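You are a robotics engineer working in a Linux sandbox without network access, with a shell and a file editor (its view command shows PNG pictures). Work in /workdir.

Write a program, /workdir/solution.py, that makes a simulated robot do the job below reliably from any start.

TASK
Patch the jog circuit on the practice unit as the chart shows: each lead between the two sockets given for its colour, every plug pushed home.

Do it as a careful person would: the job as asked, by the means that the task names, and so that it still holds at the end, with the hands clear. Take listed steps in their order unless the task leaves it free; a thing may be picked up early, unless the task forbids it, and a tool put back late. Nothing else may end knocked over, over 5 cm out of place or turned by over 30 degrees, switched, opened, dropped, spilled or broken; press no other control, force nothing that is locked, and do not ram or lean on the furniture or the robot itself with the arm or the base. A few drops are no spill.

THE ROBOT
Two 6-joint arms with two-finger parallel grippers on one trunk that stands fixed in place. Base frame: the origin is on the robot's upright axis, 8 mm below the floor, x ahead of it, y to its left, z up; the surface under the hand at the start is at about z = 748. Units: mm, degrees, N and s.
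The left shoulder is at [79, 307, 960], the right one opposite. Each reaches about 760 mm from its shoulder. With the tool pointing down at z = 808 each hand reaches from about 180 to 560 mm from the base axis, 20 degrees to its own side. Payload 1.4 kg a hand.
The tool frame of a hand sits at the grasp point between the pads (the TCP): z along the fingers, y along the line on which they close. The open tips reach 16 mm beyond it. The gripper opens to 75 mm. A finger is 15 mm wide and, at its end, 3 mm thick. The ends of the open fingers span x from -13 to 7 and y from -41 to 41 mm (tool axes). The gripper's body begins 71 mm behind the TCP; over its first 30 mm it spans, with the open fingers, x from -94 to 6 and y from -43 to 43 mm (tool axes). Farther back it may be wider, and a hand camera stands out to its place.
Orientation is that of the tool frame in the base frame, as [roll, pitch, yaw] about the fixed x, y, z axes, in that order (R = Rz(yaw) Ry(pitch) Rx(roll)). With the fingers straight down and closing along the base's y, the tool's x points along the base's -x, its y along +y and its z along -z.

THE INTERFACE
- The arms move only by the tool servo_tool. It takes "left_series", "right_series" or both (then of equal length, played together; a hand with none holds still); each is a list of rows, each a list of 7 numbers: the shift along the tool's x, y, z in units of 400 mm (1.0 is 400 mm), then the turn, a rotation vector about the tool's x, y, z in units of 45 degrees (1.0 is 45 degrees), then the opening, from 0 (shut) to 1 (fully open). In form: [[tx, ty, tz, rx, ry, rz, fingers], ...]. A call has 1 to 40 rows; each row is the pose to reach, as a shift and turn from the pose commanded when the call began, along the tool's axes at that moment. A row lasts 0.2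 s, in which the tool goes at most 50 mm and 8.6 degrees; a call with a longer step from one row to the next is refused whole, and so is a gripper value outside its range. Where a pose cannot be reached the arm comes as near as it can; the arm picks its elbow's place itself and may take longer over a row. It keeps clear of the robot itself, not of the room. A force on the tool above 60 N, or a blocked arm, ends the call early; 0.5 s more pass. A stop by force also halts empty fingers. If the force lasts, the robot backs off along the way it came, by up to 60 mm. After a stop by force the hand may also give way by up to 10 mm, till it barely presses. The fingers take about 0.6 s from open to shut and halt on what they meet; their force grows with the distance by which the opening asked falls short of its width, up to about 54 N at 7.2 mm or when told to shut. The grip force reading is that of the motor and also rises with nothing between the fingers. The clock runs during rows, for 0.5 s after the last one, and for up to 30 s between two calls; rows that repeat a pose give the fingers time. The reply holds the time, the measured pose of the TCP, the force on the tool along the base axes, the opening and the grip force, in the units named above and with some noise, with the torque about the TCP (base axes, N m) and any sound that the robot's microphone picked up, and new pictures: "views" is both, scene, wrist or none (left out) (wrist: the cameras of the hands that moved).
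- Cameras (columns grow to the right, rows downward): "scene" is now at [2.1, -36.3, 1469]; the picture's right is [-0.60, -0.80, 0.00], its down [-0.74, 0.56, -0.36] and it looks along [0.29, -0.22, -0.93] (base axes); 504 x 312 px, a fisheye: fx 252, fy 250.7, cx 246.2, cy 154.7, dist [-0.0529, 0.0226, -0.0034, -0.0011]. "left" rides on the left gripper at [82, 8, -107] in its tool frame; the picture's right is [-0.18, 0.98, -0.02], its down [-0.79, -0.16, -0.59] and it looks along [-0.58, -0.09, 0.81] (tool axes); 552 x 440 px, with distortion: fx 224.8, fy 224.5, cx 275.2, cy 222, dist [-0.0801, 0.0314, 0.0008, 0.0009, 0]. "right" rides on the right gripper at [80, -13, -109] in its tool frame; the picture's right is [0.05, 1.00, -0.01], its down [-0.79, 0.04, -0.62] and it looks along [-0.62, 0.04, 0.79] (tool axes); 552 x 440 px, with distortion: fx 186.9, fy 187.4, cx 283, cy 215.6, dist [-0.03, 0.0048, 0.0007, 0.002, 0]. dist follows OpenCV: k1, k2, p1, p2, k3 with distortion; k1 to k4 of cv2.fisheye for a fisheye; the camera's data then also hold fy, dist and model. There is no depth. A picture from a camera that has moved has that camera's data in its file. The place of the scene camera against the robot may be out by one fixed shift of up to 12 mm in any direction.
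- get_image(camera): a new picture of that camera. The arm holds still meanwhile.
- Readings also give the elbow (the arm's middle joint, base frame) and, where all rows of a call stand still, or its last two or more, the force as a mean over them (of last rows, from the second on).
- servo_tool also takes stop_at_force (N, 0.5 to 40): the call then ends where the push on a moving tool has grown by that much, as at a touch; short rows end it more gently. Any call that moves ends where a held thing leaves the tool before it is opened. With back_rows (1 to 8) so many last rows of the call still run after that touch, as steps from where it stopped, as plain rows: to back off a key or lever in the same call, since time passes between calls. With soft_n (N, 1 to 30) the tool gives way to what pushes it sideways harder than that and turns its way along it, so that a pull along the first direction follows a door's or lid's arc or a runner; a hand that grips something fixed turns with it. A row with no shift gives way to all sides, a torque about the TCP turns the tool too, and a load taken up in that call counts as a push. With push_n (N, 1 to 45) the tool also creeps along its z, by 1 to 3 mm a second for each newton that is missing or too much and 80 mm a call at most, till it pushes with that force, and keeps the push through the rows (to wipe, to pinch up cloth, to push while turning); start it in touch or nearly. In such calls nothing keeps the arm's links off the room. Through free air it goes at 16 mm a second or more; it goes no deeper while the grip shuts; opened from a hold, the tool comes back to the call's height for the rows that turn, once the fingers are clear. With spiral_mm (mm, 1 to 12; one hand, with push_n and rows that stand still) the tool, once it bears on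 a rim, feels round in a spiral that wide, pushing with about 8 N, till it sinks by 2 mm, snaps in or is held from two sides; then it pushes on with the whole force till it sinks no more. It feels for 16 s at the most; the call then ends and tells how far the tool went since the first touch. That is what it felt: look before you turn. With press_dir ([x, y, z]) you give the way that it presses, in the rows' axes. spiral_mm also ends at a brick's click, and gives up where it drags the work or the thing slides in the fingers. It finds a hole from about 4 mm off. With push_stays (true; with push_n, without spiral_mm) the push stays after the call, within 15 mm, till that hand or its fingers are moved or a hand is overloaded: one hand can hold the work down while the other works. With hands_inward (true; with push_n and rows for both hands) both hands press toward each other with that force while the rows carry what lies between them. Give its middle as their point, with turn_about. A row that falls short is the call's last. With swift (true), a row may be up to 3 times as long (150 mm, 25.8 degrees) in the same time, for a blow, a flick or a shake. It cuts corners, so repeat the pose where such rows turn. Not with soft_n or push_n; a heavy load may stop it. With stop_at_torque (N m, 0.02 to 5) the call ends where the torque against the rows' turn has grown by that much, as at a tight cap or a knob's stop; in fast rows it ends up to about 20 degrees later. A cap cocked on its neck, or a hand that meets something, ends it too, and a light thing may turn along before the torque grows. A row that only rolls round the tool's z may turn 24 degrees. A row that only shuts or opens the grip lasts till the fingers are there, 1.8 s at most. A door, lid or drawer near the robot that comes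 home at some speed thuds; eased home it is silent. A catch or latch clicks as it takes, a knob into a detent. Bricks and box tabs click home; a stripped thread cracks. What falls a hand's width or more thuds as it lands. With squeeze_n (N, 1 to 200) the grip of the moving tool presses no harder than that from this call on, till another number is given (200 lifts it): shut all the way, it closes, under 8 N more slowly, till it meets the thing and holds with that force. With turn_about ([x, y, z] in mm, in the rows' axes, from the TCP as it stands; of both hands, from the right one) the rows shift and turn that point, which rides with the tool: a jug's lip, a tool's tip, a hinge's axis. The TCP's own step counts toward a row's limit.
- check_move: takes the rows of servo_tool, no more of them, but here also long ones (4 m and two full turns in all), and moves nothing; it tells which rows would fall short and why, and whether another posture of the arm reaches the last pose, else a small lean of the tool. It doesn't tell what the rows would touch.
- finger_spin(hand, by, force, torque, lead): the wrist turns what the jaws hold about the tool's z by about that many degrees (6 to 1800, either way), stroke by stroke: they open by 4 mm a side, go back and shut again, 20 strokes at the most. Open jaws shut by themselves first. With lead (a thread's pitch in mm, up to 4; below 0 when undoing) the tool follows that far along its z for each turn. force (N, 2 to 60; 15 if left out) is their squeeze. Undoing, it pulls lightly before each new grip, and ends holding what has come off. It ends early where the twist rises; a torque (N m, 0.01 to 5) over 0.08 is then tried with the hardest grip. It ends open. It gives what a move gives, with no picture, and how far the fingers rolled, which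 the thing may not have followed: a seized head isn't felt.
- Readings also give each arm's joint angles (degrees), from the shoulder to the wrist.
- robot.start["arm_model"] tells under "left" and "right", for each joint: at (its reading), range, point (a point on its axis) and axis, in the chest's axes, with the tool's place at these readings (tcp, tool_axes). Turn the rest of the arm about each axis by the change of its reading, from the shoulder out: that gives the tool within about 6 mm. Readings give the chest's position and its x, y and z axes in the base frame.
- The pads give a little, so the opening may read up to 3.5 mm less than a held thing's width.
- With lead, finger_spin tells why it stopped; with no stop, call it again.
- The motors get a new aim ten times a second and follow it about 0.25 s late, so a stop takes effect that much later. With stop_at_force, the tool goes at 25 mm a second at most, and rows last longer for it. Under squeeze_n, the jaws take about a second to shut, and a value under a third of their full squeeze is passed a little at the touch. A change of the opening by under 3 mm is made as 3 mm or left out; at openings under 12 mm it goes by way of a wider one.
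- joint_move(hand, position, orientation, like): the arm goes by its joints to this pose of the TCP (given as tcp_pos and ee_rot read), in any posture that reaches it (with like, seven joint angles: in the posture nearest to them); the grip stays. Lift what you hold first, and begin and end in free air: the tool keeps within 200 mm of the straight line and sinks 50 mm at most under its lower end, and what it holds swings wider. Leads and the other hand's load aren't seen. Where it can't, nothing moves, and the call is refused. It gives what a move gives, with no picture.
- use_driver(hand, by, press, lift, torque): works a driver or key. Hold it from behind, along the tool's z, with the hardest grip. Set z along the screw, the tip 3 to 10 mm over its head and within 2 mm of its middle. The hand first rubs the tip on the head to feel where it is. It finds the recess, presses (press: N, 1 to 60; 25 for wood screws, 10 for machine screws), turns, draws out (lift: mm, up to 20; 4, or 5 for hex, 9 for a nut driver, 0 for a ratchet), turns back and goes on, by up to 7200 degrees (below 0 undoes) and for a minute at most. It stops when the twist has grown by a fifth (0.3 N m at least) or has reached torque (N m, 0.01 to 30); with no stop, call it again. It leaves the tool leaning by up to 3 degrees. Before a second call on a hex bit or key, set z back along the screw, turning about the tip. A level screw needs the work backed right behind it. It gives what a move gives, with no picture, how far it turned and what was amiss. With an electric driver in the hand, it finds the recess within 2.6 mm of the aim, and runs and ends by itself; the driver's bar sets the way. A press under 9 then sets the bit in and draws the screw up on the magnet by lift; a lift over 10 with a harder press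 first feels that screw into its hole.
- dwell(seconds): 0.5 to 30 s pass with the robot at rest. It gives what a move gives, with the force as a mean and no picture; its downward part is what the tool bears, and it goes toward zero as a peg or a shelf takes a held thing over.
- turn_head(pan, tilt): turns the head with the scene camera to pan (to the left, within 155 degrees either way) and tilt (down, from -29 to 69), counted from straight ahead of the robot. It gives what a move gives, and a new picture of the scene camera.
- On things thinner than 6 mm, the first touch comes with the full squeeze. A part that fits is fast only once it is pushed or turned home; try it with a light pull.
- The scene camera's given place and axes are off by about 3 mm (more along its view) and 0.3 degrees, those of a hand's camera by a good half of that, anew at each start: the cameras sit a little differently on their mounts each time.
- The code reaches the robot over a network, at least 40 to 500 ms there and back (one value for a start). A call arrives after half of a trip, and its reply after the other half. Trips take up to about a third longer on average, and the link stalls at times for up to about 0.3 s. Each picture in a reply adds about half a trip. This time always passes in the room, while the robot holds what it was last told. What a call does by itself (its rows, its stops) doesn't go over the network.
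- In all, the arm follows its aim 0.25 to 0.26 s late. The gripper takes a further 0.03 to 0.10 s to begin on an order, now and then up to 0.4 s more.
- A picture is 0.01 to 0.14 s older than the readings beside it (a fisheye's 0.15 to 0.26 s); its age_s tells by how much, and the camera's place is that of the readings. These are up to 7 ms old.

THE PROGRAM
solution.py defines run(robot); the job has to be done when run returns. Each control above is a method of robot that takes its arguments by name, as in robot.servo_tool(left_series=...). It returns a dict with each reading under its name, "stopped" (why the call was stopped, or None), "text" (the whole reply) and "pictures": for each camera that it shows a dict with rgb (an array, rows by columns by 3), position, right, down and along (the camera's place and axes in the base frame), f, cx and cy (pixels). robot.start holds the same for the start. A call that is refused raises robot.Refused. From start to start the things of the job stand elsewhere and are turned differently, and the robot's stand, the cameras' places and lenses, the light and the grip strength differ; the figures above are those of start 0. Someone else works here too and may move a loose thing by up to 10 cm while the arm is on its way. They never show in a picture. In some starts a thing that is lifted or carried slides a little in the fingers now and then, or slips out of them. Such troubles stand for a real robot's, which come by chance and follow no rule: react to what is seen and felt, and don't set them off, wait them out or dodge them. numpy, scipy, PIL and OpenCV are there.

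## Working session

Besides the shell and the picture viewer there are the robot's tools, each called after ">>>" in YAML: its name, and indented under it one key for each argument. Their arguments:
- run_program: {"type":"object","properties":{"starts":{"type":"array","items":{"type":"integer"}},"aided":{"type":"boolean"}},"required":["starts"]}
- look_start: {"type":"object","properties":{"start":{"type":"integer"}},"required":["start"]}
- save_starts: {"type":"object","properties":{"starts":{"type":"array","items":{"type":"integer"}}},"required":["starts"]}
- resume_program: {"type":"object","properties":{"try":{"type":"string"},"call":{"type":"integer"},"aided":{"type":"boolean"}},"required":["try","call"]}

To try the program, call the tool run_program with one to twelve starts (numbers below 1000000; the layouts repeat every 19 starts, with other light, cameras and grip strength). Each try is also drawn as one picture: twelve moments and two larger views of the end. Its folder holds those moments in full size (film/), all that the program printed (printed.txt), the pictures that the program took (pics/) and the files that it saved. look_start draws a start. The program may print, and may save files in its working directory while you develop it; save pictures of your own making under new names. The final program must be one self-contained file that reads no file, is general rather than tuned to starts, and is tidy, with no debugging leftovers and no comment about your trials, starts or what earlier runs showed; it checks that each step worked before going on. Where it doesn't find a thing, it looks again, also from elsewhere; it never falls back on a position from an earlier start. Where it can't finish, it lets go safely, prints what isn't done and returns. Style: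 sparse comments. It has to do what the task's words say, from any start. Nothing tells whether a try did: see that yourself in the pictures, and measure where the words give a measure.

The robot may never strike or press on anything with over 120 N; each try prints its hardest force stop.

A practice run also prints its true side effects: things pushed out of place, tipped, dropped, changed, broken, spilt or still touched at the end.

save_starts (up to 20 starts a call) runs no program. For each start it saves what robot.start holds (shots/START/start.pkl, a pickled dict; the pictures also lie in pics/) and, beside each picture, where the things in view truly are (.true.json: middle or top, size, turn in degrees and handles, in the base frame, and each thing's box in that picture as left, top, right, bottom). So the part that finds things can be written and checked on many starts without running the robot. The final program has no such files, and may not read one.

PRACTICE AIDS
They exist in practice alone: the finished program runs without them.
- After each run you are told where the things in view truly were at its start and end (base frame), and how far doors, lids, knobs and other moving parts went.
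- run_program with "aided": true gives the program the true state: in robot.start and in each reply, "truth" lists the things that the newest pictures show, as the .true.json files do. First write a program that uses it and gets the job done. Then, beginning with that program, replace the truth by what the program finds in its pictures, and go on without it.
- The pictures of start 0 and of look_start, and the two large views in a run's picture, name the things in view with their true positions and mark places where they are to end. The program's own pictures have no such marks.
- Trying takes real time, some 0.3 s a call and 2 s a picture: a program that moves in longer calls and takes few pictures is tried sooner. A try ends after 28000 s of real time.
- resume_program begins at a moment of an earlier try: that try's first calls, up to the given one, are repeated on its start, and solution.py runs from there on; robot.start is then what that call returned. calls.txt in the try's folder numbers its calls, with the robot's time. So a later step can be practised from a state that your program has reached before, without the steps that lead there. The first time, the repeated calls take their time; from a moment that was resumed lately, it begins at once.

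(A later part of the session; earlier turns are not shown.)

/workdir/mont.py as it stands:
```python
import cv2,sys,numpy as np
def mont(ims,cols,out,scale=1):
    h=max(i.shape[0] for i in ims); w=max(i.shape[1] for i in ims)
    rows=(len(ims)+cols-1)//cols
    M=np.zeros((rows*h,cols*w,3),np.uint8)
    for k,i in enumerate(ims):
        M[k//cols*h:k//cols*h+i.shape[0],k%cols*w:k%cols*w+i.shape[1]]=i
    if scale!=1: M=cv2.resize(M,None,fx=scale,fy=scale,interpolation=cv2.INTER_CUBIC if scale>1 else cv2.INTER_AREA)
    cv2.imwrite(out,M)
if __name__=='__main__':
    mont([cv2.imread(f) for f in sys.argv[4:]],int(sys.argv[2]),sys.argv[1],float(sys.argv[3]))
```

View /workdir/v/a.png

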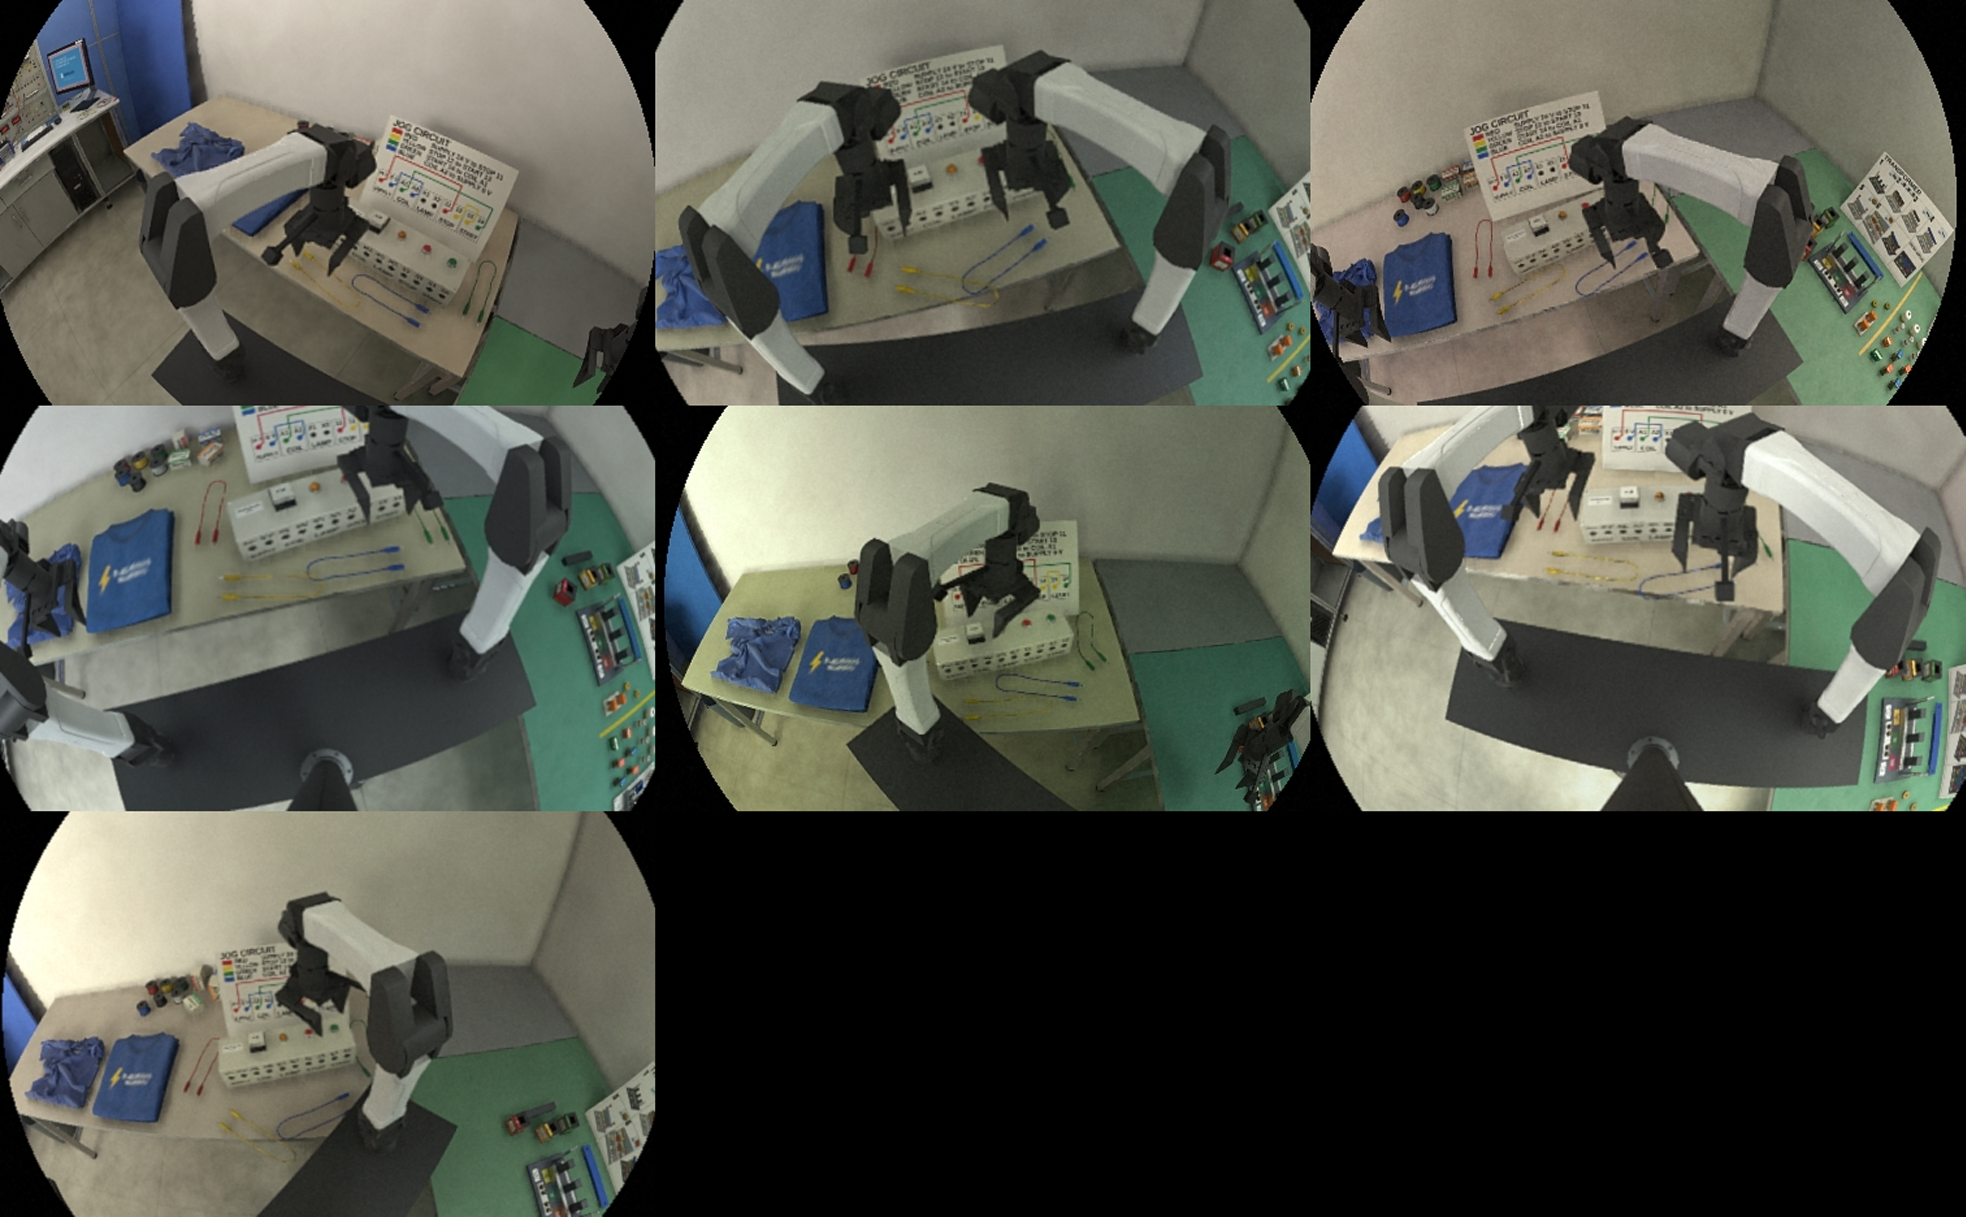

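View /workdir/v/b.png

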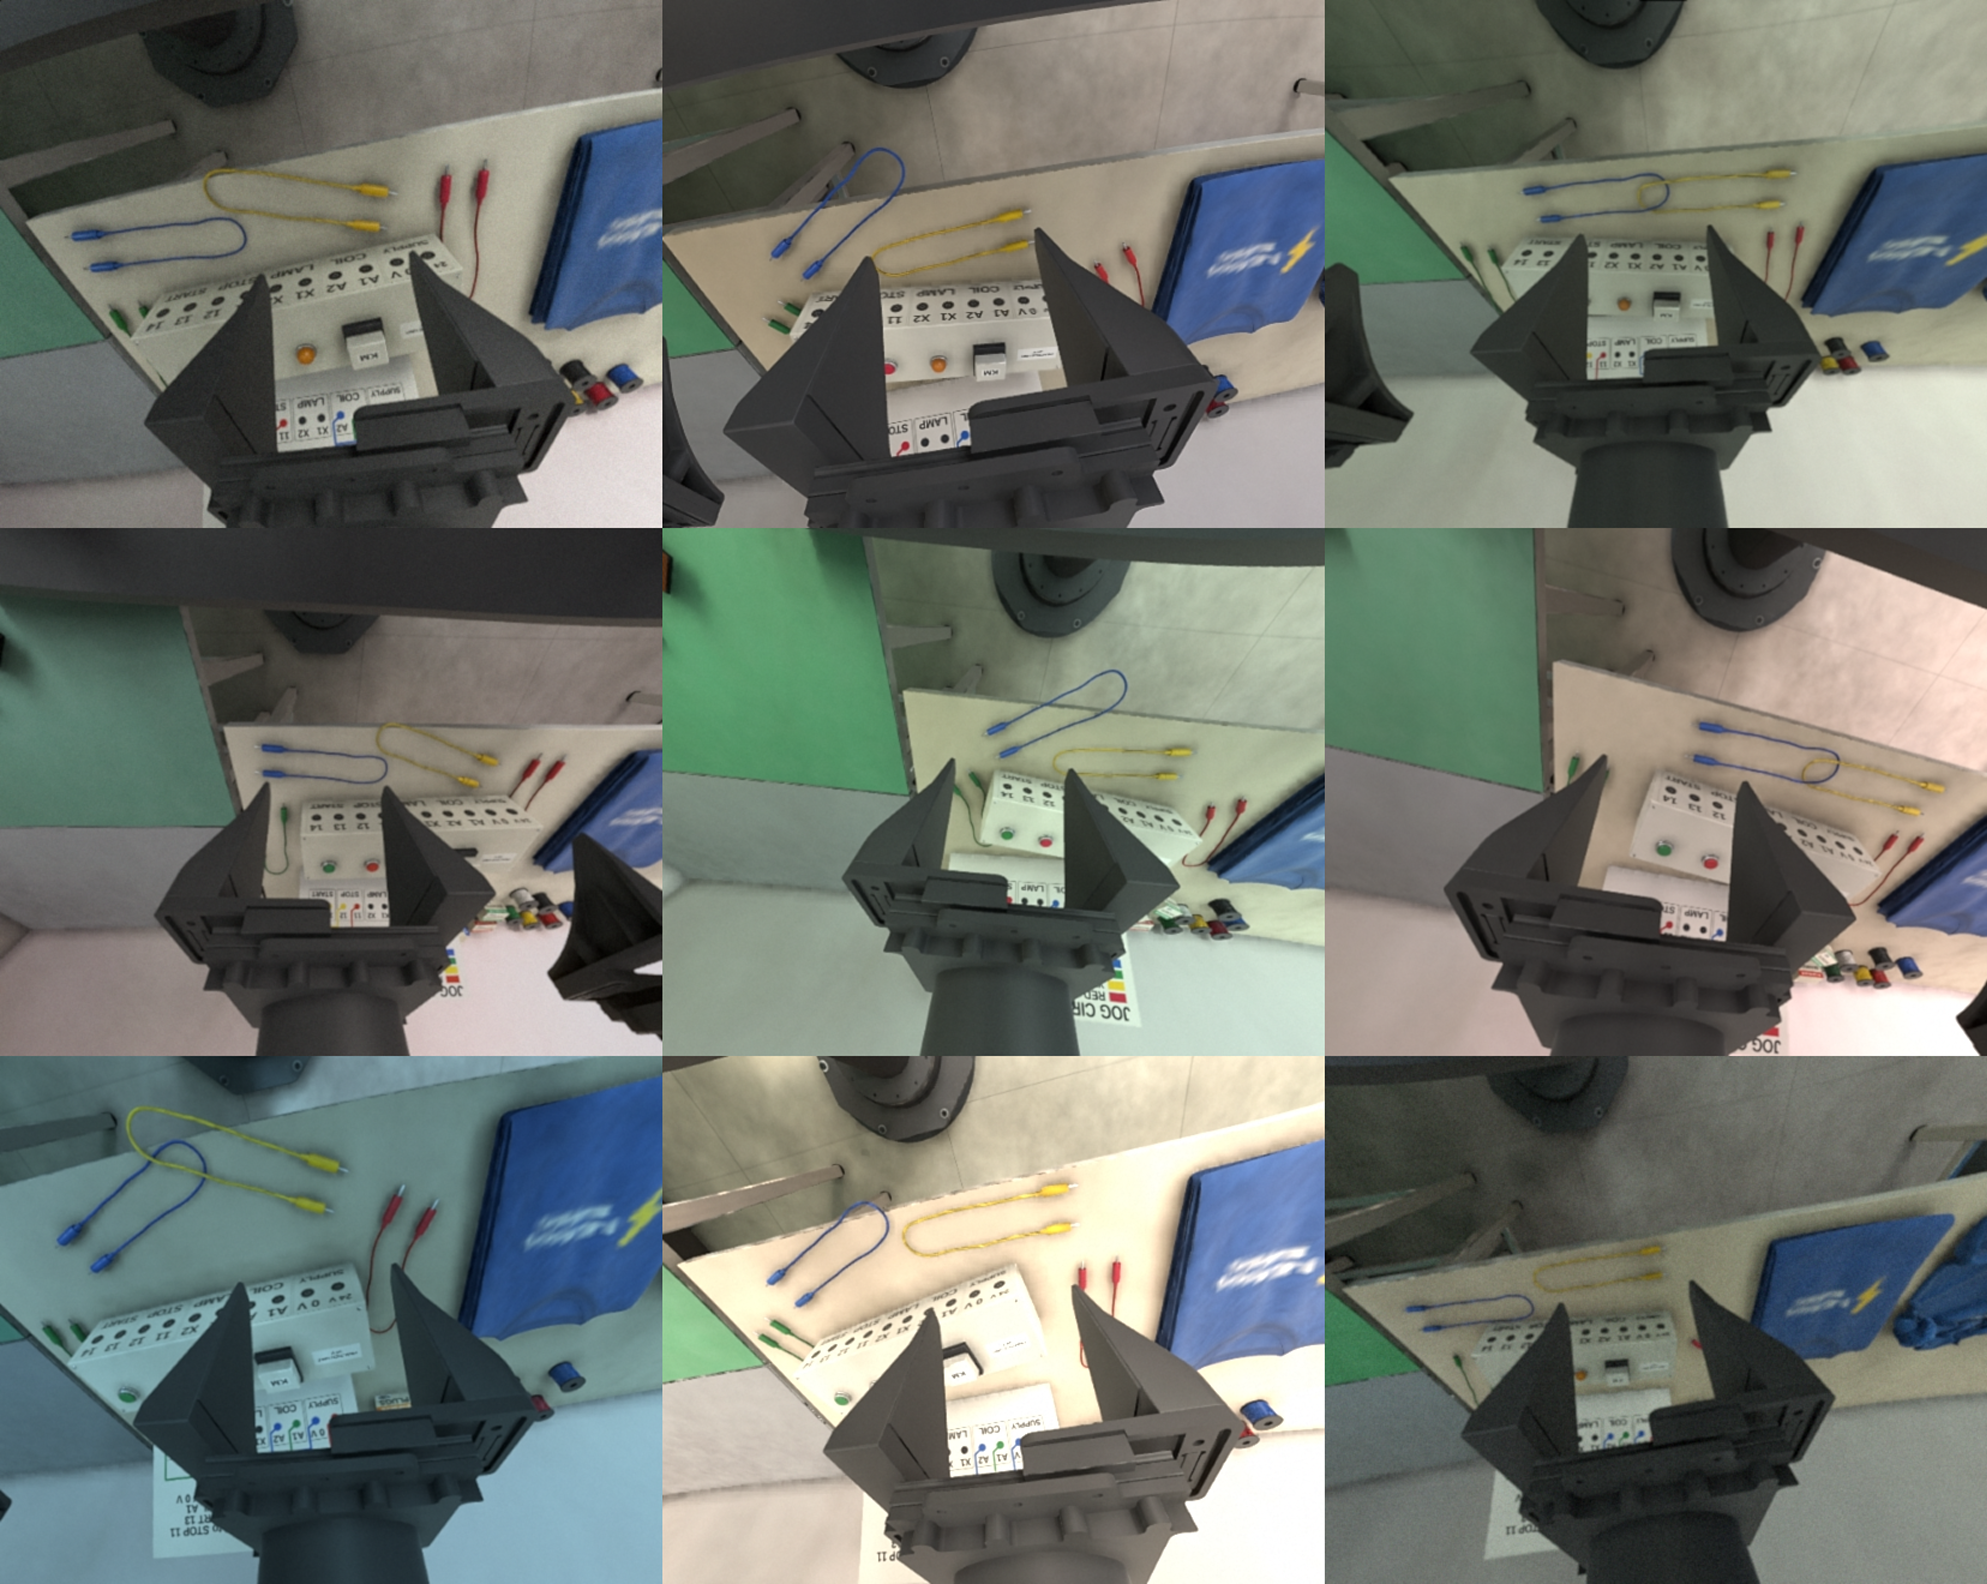

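```bash
cd /workdir; cat > solution.py <<'E'
import numpy as np, pickle, os, time
from scipy.spatial.transform import Rotation as Rot
def Rof(r): return Rot.from_euler('xyz',r,degrees=True).as_matrix()
R0=np.diag([-1.,1,-1])
def ori(yaw,tilt): return Rot.from_euler('ZY',[yaw,-tilt],degrees=True).as_matrix()@R0
def run(robot):
    s=robot.start
    print(s.get('truth'))
    cmd={h:[np.array(s[h+'_tcp_pos']),Rof(s[h+'_ee_rot'])] for h in('left','right')}
    log=[]
    def go(h,p,R,g,views='none',**kw):
        p0,Ra=cmd[h]; d=Ra.T@(np.array(p)-p0); w=Rot.from_matrix(Ra.T@R).as_rotvec(degrees=True)
        n=int(max(np.linalg.norm(d)/30,np.linalg.norm(w)/7,1))+1
        rows=[[*(d*k/n/400),*(w*k/n/45),g] for k in list(range(1,n+1))+[n,n]]
        t=time.time()
        r=robot.servo_tool(**{h+'_series':rows},views=views,**kw)
        cmd[h]=[np.array(p,float),R]
        print('CMD',h,p,Rot.from_matrix(R).as_euler('xyz',degrees=True).round(1),time.time()-t); print(r['text'])
        log.append(r)
        return r
    c=robot.check_move(left_series=[[0,0,0,0,0,0,1],[-2,0,0,0,0,0,1]]); print(c)
    go('right',[300,-330,1000],ori(0,0),1)
    go('left',[330,330,1000],ori(0,0),1)
    go('left',[230,500,1000],ori(40,0),1)
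    r=robot.turn_head(pan=12,tilt=55); log.append(r); print(r['text'])
    go('left',[330,200,900],ori(0,0),1,'wrist')
    go('left',[380,200,800],ori(0,20),1,'wrist')
    go('left',[410,200,785],ori(0,20),0.16,'wrist')
    go('left',[410,200,785],ori(0,40),0.16,'wrist')
    go('left',[410,200,850],ori(0,60),0.16,'wrist')
    go('left',[410,120,880],ori(0,60),0.0,'wrist')
    go('left',[410,30,850],ori(0,60),0.0,'wrist')
    go('left',[380,300,900],ori(0,20),1)
    go('left',[385,360,800],ori(95,20),0.5,'wrist')
    pickle.dump(log,open('log.pkl','wb'))
E
```

```text
(no output)
```

>>> run_program:
  starts: [3]
  aided: true

```text
start 3: the program ran to its end; ended at 28 s after 14 calls; force stops 0; side effects: none; picture: runs/002_start3/film.png
truly, at the start (base frame, mm): red practice lead middle [589.0, 452.0, 735.0]; red practice plug middle [470.0, 396.0, 739.0], turned 106.0 degrees; red practice plug middle [456.0, 444.0, 739.0], turned 106.0 degrees; yellow practice lead middle [397.0, 232.0, 735.0]; yellow practice plug middle [361.0, 360.0, 739.0], turned 5.0 degrees; yellow practice plug middle [411.0, 364.0, 739.0], turned 5.0 degrees; green practice lead middle [650.0, -199.0, 735.0]; green practice plug middle [530.0, -142.0, 739.0], turned -104.0 degrees; green practice plug middle [517.0, -191.0, 739.0], turned -104.0 degrees; blue practice lead middle [384.0, 41.0, 735.0]; blue practice plug middle [345.0, -86.0, 739.0], turned -6.0 degrees; blue practice plug middle [395.0, -91.0, 739.0], turned -6.0 degrees; red coil middle [206.0, -489.0, 758.0], turned -177.0 degrees; practice unit middle [515.0, 123.0, 794.0], turned -90.0 degrees; practice stop button middle [530.0, 44.0, 836.0], slid to -0.0 (shut 0.0, open 3.0);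 practice start button middle [530.0, -34.0, 836.0], slid to -0.0 (shut 0.0, open 3.0)
truly, at the end (base frame, mm): red practice lead middle [589.0, 452.0, 735.0]; red practice plug middle [470.0, 396.0, 739.0], turned 106.0 degrees; red practice plug middle [456.0, 444.0, 739.0], turned 106.0 degrees; yellow practice lead middle [397.0, 232.0, 735.0]; yellow practice plug middle [361.0, 360.0, 739.0], turned 5.0 degrees; yellow practice plug middle [411.0, 364.0, 739.0], turned 5.0 degrees; green practice lead middle [650.0, -199.0, 735.0]; blue practice lead middle [384.0, 41.0, 735.0]; blue practice plug middle [345.0, -86.0, 739.0], turned -6.0 degrees; blue practice plug middle [395.0, -91.0, 739.0], turned -6.0 degrees; practice unit middle [515.0, 123.0, 794.0], turned -90.0 degrees; red coil middle [206.0, -489.0, 758.0], turned -177.0 degrees; folded blue work t-shirt middle [554.0, 650.0, 761.0], turned -91.0 degrees; folded blue work t-shirt middle [561.0, 641.0, 741.0], turned -94.0 degrees; practice stop button middle [530.0, 44.0, 836.0], slid to -0.0 (shut 0.0, open 3.0); practice start button middle [530.0, -34.0, 836.0], slid to -0.0 (shut 0.0, open 3.0)
truly, parts that move: practice stop button slides from 0 (shut) to 3 (open) mm: -0 at the start, -0 to -0 on the way, -0 at the end; practice start button slides from 0 (shut) to 3 (open) mm: -0 at the start, -0 to -0 on the way, -0 at the end
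0.01, -0.01]
left_grip_width: 0.0
left_grip_force: 39.0
left_joint angles: [49.8, 22.9, 0.0, 127.1, -18.4, 131.4, 30.5]
left_elbow: [138.9, 205.8, 1203.1]
right_tcp_pos: [300.2, -331.1, 998.6]
right_ee_rot: [180.0, 0.0, 180.0]
right_contact_force: [0.6, -0.6, -1.5]
right_mean force: [0.61, 0.02, -1.69]
right_ft_torque: [0.02, -0.02, 0.0]
right_grip_width: 74.9
right_grip_force: 0.0
right_joint angles: [-6.3, 3.1, 0.0, 97.2, 79.7, 90.0, -6.3]
right_elbow: [94.2, -304.1, 1224.1]
left joints allow a turn about the tool's z of: [150.0, -80.0]
chest position: [0.1, -0.0, 960.1]
chest axes: [[1.0, 0.0, 0.0], [0.0, 1.0, 0.0], [0.0, 0.0, 1.0]]
head pan, tilt: [12.0, 55.0]
CMD left [380, 300, 900] [180.  20. 180.] 1.9371325969696045
time: 24.2
left_tcp_pos: [380.2, 300.8, 900.0]
left_ee_rot: [180.0, 20.3, -179.7]
left_contact_force: [-4.0, -0.2, -0.7]
left_mean force: [-4.46, -0.05, -1.34]
left_ft_torque: [0.03, -0.02, 0.04]
left_grip_width: 74.9
left_grip_force: 0.1
left_joint angles: [-0.1, 4.3, 0.0, 118.6, 36.8, 90.1, 0.2]
left_elbow: [100.1, 299.8, 1222.9]
right_tcp_pos: [300.2, -331.1, 998.6]
right_ee_rot: [180.0, 0.0, 180.0]
right_contact_force: [0.3, -1.2, -1.6]
right_mean force: [0.23, -0.23, -2.0]
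right_ft_torque: [0.01, -0.03, 0.04]
right_grip_width: 74.9
right_grip_force: 0.1
right_joint angles: [-6.3, 3.1, 0.0, 97.2, 79.7, 90.0, -6.3]
right_elbow: [94.2, -304.1, 1224.1]
left joints allow a turn about the tool's z of: [120.0, -120.0]
chest position: [0.1, -0.0, 960.1]
chest axes: [[1.0, 0.0, 0.0], [0.0, 1.0, 0.0], [0.0, 0.0, 1.0]]
head pan, tilt: [12.0, 55.0]
CMD left [385, 360, 800] [180.  20. -85.] 2.961059331893921
time: 28.0
left_tcp_pos: [385.0, 359.5, 800.4]
left_ee_rot: [-179.7, 19.9, -85.2]
left_contact_force: [-1.8, -0.9, 1.3]
left_mean force: [-2.67, -0.7, 0.96]
left_ft_torque: [-0.02, 0.0, -0.03]
left_grip_width: 38.1
left_grip_force: 0.1
left_joint angles: [-7.7, 24.1, 0.0, 117.6, 37.0, 109.9, 86.8]
left_elbow: [186.8, 317.1, 1201.0]
right_tcp_pos: [300.2, -331.1, 998.6]
right_ee_rot: [180.0, 0.0, 180.0]
right_contact_force: [0.1, -1.2, -1.2]
right_mean force: [0.4, -0.03, -1.63]
right_ft_torque: [0.0, -0.02, 0.03]
right_grip_width: 74.9
right_grip_force: 0.1
right_joint angles: [-6.3, 3.1, 0.0, 97.2, 79.7, 90.0, -6.3]
right_elbow: [94.2, -304.1, 1224.1]
left joints allow a turn about the tool's z of: [210.0, -30.0]
chest position: [0.1, -0.0, 960.1]
chest axes: [[1.0, 0.0, 0.0], [0.0, 1.0, 0.0], [0.0, 0.0, 1.0]]
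head pan, tilt: [12.0, 55.0]
```

```bash
cd /workdir; ls -R runs | head -60; cat runs/002_start3/calls.txt; head -c 6000 runs/002_start3/printed.txt; grep -E "CMD|left_tcp|left_ee|left_mean" runs/002_start3/printed.txt
```

```text
runs:
002_start3

runs/002_start3:
calls.txt
film
film.png
log.pkl
pics
printed.txt
solution.py

runs/002_start3/film:
00_0s.png
01_6s.png
02_6s.png
03_7s.png
04_7s.png
05_12s.png
06_12s.png
07_19s.png
08_19s.png
09_24s.png
10_24s.png
11_28s.png

runs/002_start3/pics:
000_left.json
000_left.png
000_right.json
000_right.png
000_scene.json
000_scene.png
006_scene.json
006_scene.png
007_left.json
007_left.png
008_left.json
008_left.png
010_left.json
010_left.png
011_left.json
011_left.png
012_left.json
012_left.png
013_left.json
013_left.png
015_left.json
015_left.png
018_left.json
018_left.png
1 0.1 s check_move
2 1.8 s servo_tool
3 3.2 s servo_tool
4 5.7 s servo_tool
5 6.9 s turn_head
6 10.4 s servo_tool
7 12.4 s servo_tool
8 13.9 s servo_tool
9 15.7 s servo_tool
10 17.4 s servo_tool
11 19.1 s servo_tool
12 21.1 s servo_tool
13 24.2 s servo_tool
14 28.0 s servo_tool
[{'name': 'red practice lead', 'centre': [589.0, 452.0, 735.0], 'corners': [[663.0, 488.0, 734.0], [487.0, 453.0, 739.0], [500.0, 405.0, 739.0], [668.0, 447.0, 734.0]], 'top_z': 739.0}, {'name': 'red practice plug', 'centre': [470.0, 396.0, 739.0], 'size': [13.0, 13.0, 49.0], 'yaw': 106.0, 'tilt': 90, 'foot_top_z': [732.0, 745.0]}, {'name': 'red practice plug', 'centre': [456.0, 444.0, 739.0], 'size': [13.0, 13.0, 49.0], 'yaw': 106.0, 'tilt': 90, 'foot_top_z': [732.0, 745.0]}, {'name': 'yellow practice lead', 'centre': [397.0, 232.0, 735.0], 'corners': [[413.0, 332.0, 739.0], [364.0, 328.0, 739.0], [388.0, 145.0, 734.0], [418.0, 150.0, 734.0]], 'top_z': 739.0}, {'name': 'yellow practice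 plug', 'centre': [361.0, 360.0, 739.0], 'size': [13.0, 13.0, 49.0], 'yaw': 5.0, 'tilt': 90, 'foot_top_z': [732.0, 745.0]}, {'name': 'yellow practice plug', 'centre': [411.0, 364.0, 739.0], 'size': [13.0, 13.0, 49.0], 'yaw': 5.0, 'tilt': 90, 'foot_top_z': [732.0, 745.0]}, {'name': 'green practice lead', 'centre': [650.0, -199.0, 735.0], 'corners': [[560.0, -150.0, 739.0], [548.0, -198.0, 739.0], [724.0, -237.0, 734.0], [731.0, -203.0, 734.0]], 'top_z': 739.0}, {'name': 'green practice plug', 'centre': [530.0, -142.0, 739.0], 'size': [13.0, 13.0, 49.0], 'yaw': -104.0, 'tilt': 90, 'foot_top_z': [732.0, 745.0]}, {'name': 'green practice plug', 'centre': [517.0, -191.0, 739.0], 'size': [13.0, 13.0, 49.0], 'yaw': -104.0, 'tilt': 90, 'foot_top_z': [732.0, 745.0]}, {'name': 'blue practice lead', 'centre': [384.0, 41.0, 735.0], 'corners': [[372.0, 121.0, 734.0], [349.0, -55.0, 739.0], [399.0, -60.0, 739.0], [410.0, 118.0, 734.0]], 'top_z': 739.0}, {'name': 'blue practice plug', 'centre': [345.0, -86.0, 739.0], 'size': [13.0, 13.0, 49.0], 'yaw': -6.0, 'tilt': 90, 'foot_top_z': [732.0, 745.0]}, {'name': 'blue practice plug', 'centre': [395.0, -91.0, 739.0], 'size': [13.0, 13.0, 49.0], 'yaw': -6.0, 'tilt': 90, 'foot_top_z': [732.0, 745.0]}, {'name': 'red coil', 'centre': [206.0, -489.0, 758.0], 'size': [51.0, 51.0, 51.0], 'yaw': -177.0, 'tilt': 0, 'foot_top_z': [732.0, 783.0]}, {'name': 'practice unit', 'centre': [515.0, 123.0, 794.0], 'size': [409.0, 124.0, 124.0], 'yaw': -90.0, 'tilt': 0, 'foot_top_z': [732.0, 856.0]}, {'name': 'practice stop button', 'centre': [530.0, 44.0, 836.0], 'handles': [[530.0, 44.0, 839.0]], 'moves': 'slides', 'axis': [0.0, 0.0, -1.0], 'now': -0.0, 'shut_open': [0.0, 3.0]}, {'name': 'practice start button', 'centre': [530.0, -34.0, 836.0], 'handles': [[530.0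, -34.0, 839.0]], 'moves': 'slides', 'axis': [0.0, 0.0, -1.0], 'now': -0.0, 'shut_open': [0.0, 3.0]}]
{'stopped': None, 'text': 'left hand would fall short: row 2 (row 2: joint 4 at its end (1 is at the shoulder); short by 706.0 mm and 0.0 degrees; no clear posture reaches the last pose from here)', 'left hand would fall short': 'row 2 (row 2: joint 4 at its end (1 is at the shoulder); short by 706.0 mm and 0.0 degrees; no clear posture reaches the last pose from here)', 'truth': [{'name': 'red practice lead', 'centre': [589.0, 452.0, 735.0], 'corners': [[663.0, 488.0, 734.0], [487.0, 453.0, 739.0], [500.0, 405.0, 739.0], [668.0, 447.0, 734.0]], 'top_z': 739.0}, {'name': 'red practice plug', 'centre': [470.0, 396.0, 739.0], 'size': [13.0, 13.0, 49.0], 'yaw': 106.0, 'tilt': 90, 'foot_top_z': [732.0, 745.0]}, {'name': 'red practice plug', 'centre': [456.0, 444.0, 739.0], 'size': [13.0, 13.0, 49.0], 'yaw': 106.0, 'tilt': 90, 'foot_top_z': [732.0, 745.0]}, {'name': 'yellow practice lead', 'centre': [397.0, 232.0, 735.0], 'corners': [[413.0, 332.0, 739.0], [364.0, 328.0, 739.0], [388.0, 145.0, 734.0], [418.0, 150.0, 734.0]], 'top_z': 739.0}, {'name': 'yellow practice plug', 'centre': [361.0, 360.0, 739.0], 'size': [13.0, 13.0, 49.0], 'yaw': 5.0, 'tilt': 90, 'foot_top_z': [732.0, 745.0]}, {'name': 'yellow practice plug', 'centre': [411.0, 364.0, 739.0], 'size': [13.0, 13.0, 49.0], 'yaw': 5.0, 'tilt': 90, 'foot_top_z': [732.0, 745.0]}, {'name': 'green practice lead', 'centre': [650.0, -199.0, 735.0], 'corners': [[560.0, -150.0, 739.0], [548.0, -198.0, 739.0], [724.0, -237.0, 734.0], [731.0, -203.0, 734.0]], 'top_z': 739.0}, {'name': 'green practice plug', 'centre': [530.0, -142.0, 739.0], 'size': [13.0, 13.0, 49.0], 'yaw': -104.0, 'tilt': 90, 'foot_top_z': [732.0, 745.0]}, {'name':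 'green practice plug', 'centre': [517.0, -191.0, 739.0], 'size': [13.0, 13.0, 49.0], 'yaw': -104.0, 'tilt': 90, 'foot_top_z': [732.0, 745.0]}, {'name': 'blue practice lead', 'centre': [384.0, 41.0, 735.0], 'corners': [[372.0, 121.0, 734.0], [349.0, -55.0, 739.0], [399.0, -60.0, 739.0], [410.0, 118.0, 734.0]], 'top_z': 739.0}, {'name': 'blue practice plug', 'centre': [345.0, -86.0, 739.0], 'size': [13.0, 13.0, 49.0], 'yaw': -6.0, 'tilt': 90, 'foot_top_z': [732.0, 745.0]}, {'name': 'blue practice plug', 'centre': [395.0, -91.0, 739.0], 'size': [13.0, 13.0, 49.0], 'yaw': -6.0, 'tilt': 90, 'foot_top_z': [732.0, 745.0]}, {'name': 'red coil', 'centre': [206.0, -489.0, 758.0], 'size': [51.0, 51.0, 51.0], 'yaw': -177.0, 'tilt': 0, 'foot_top_z': [732.0, 783.0]}, {'name': 'practice unit', 'centre': [515.0, 123.0, 794.0], 'size': [409.0, 124.0, 124.0], 'yaw': -90.0, 'tilt': 0, 'foot_top_z': [732.0, 856.0]}, {'name': 'practice stop button', 'centre': [530.0, 44.0, 836.0], 'handles': [[530.0, 44.0, 839.0]], 'moves': 'slides', 'axis': [0.0, 0.0, -1.0], 'now': -0.0, 'shut_open': [0.0, 3.0]}, {'name': 'practice start button', 'centre': [530.0, -34.0, 836.0], 'handles': [[530.0, -34.0, 839.0]], 'moves': 'slides', 'axis': [0.0, 0.0, -1.0], 'now': -0.0, 'shut_open': [0.0, 3.0]}], 'pictures': {}}
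CMD right [300, -330, 1000] [180.   0. 180.] 0.9423174858093262
time: 1.8
left_tcp_pos: [337.1, 294.2, 990.7]
left_ee_rot: [179.7, 0.1, 179.8]
left_contact_force: [0.9, -0.2, -0.5]
left_mean force: [0.61, -0.04, 0.35]
left_ft_torque: [-0.02, 0.02, 0.0]
left_grip_width: 74.9
left_grip_force: 0.1
left_joint angles: [1.2, 10.6, 0.0, 90.5, 78.8, 90.3, 1.0]
left_elbow: [129.0, 299.0, 1218.9]
right_CMD right [300, -330, 1000] [180.   0. 180.] 0.9423174858093262
left_tcp_pos: [337.1, 294.2, 990.7]
left_ee_rot: [179.7, 0.1, 179.8]
left_mean force: [0.61, -0.04, 0.35]
CMD left [330, 330, 1000] [180.   0. 180.] 0.8301880359649658
left_tcp_pos: [330.6, 329.1, 999.5]
left_ee_rot: [179.6, 0.1, -180.0]
left_mean force: [0.53, 0.75, -1.67]
CMD left [230, 500, 1000] [-180.    0. -140.] 1.4439544677734375
left_tcp_pos: [230.6, 500.3, 999.6]
left_ee_rot: [179.8, 0.1, -139.9]
left_mean force: [-1.69, -1.41, -0.76]
left_tcp_pos: [230.6, 500.3, 999.6]
left_ee_rot: [179.8, 0.1, -139.9]
CMD left [330, 200, 900] [180.   0. 180.] 2.417734384536743
left_tcp_pos: [330.2, 199.9, 900.4]
left_ee_rot: [179.9, 0.0, 179.8]
left_mean force: [-3.55, 0.81, -0.68]
CMD left [380, 200, 800] [180.  20. 180.] 1.5771048069000244
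left_tcp_pos: [380.3, 200.1, 800.2]
left_ee_rot: [-179.8, 19.8, -179.8]
left_mean force: [-1.71, 0.81, 1.44]
CMD left [410, 200, 785] [180.  20. 180.] 1.4392976760864258
left_tcp_pos: [409.9, 200.4, 784.3]
left_ee_rot: [-179.9, 20.1, -179.6]
left_mean force: [-3.68, 0.8, 1.51]
CMD left [410, 200, 785] [180.  40. 180.] 1.481316089630127
left_tcp_pos: [410.4, 200.1, 784.7]
left_ee_rot: [-179.7, 39.8, -179.7]
left_mean force: [2.57, -0.7, -2.47]
CMD left [410, 200, 850] [180.  60. 180.] 1.4447033405303955
left_tcp_pos: [409.1, 200.5, 849.4]
left_ee_rot: [-179.9, 59.5, -179.8]
left_mean force: [1.65, -0.65, -2.18]
CMD left [410, 120, 880] [180.  60. 180.] 1.3670930862426758
left_tcp_pos: [410.5, 119.8, 880.8]
left_ee_rot: [-180.0, 60.1, 179.9]
left_mean force: [-1.26, 1.26, -0.73]
CMD left [410, 30, 850] [180.  60. 180.] 1.6959662437438965
left_tcp_pos: [409.6, 30.0, 850.6]
left_ee_rot: [-179.8, 60.1, 180.0]
left_mean force: [-1.55, 3.01, 0.76]
CMD left [380, 300, 900] [180.  20. 180.] 1.9371325969696045
left_tcp_pos: [380.2, 300.8, 900.0]
left_ee_rot: [180.0, 20.3, -179.7]
left_mean force: [-4.46, -0.05, -1.34]
CMD left [385, 360, 800] [180.  20. -85.] 2.961059331893921
left_tcp_pos: [385.0, 359.5, 800.4]
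left_ee_rot: [-179.7, 19.9, -85.2]
left_mean force: [-2.67, -0.7, 0.96]
```

View /workdir/runs/002_start3/film.png

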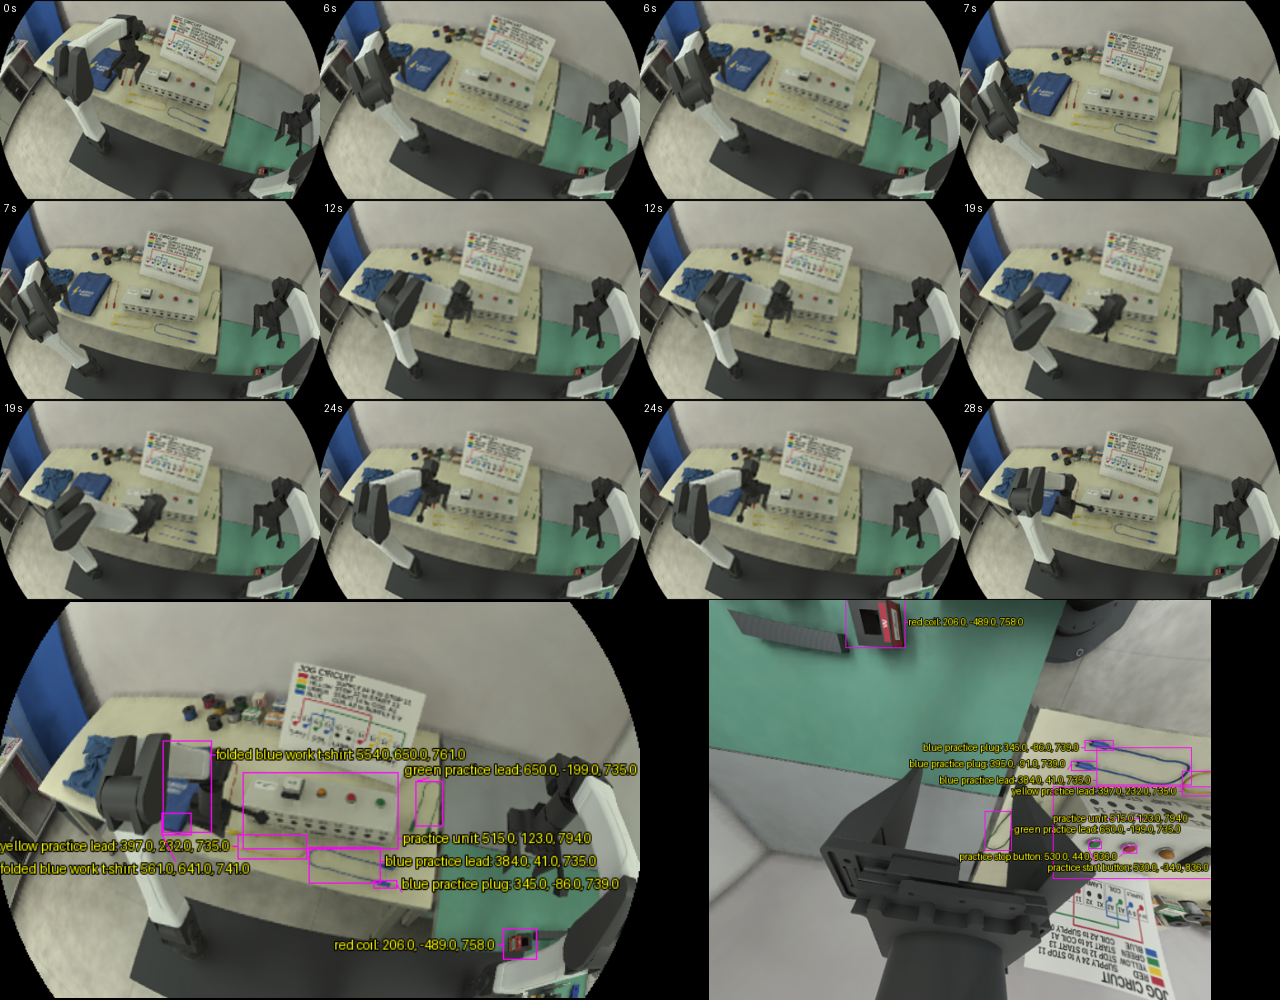

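```bash
cd /workdir; python3 mont.py v/a.png 3 1.2 runs/002_start3/pics/0{07,08,10,11,12,13,15,18}_left.png runs/002_start3/pics/006_scene.png
```

```text
(no output)
```

View /workdir/v/a.png

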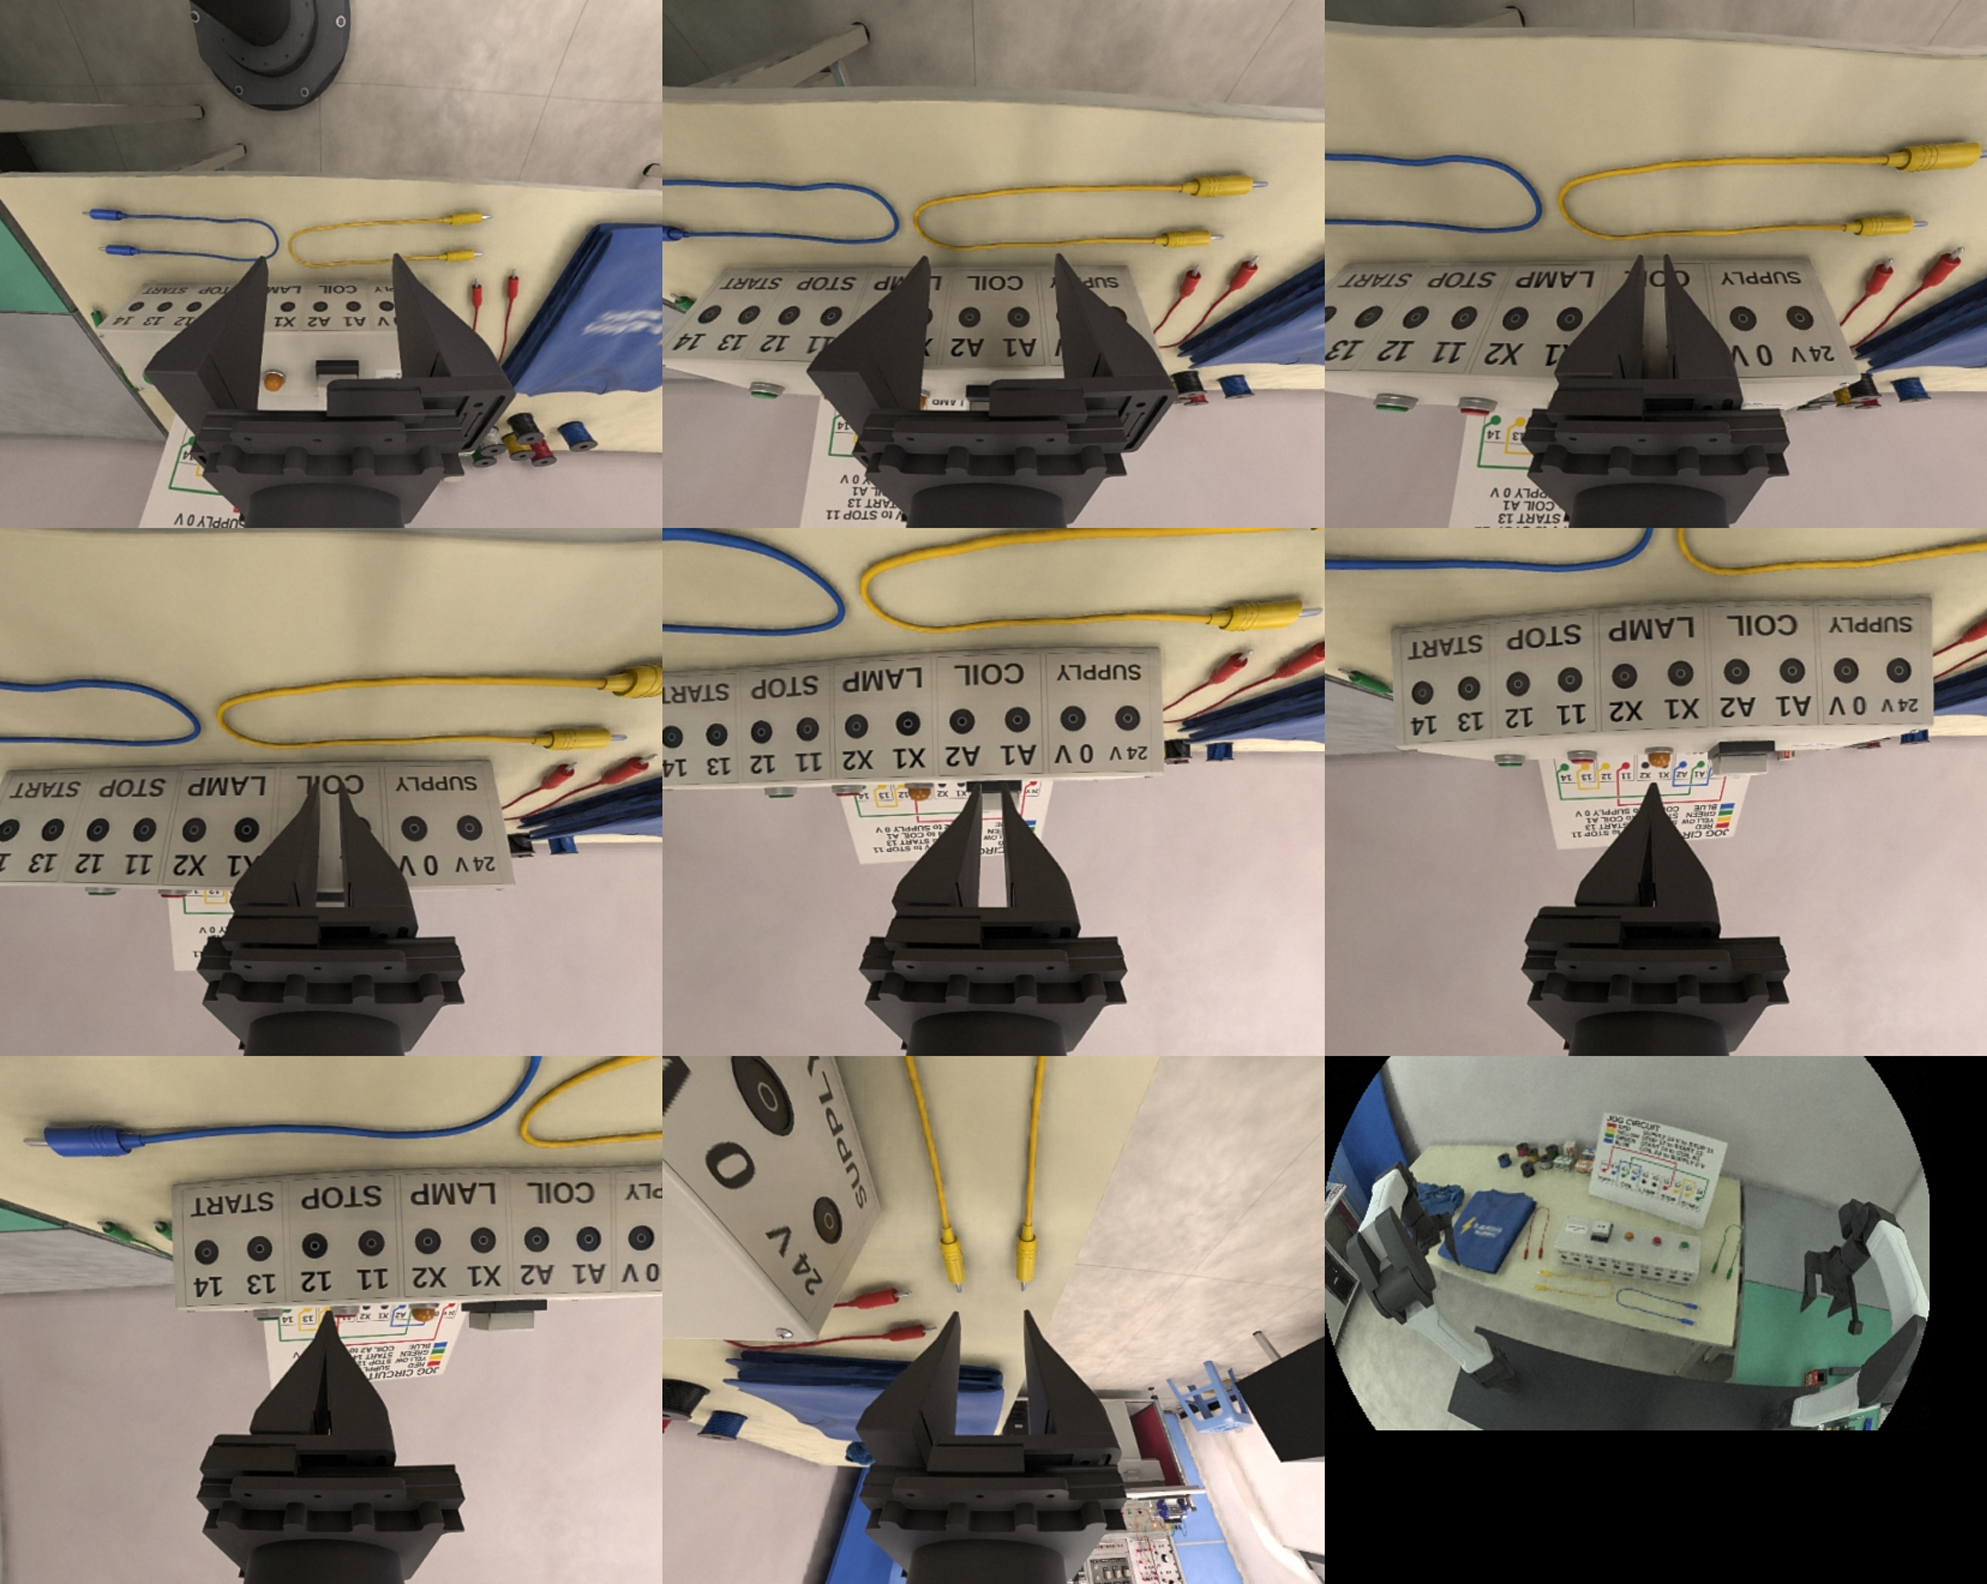

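```bash
cd /workdir; python3 - <<'E'
import cv2
from mont import mont
P='runs/002_start3/pics/'
def c(n,x,y,w,h,s): return cv2.resize(cv2.imread(P+n)[y:y+h,x:x+w],None,fx=s,fy=s,interpolation=cv2.INTER_CUBIC)
mont([c('012_left.png',420,30,132,170,6),c('018_left.png',30,0,160,200,5),c('015_left.png',0,40,160,80,5),c('018_left.png',200,120,160,90,5)],2,'v/a.png')
E
```

```text
(no output)
```

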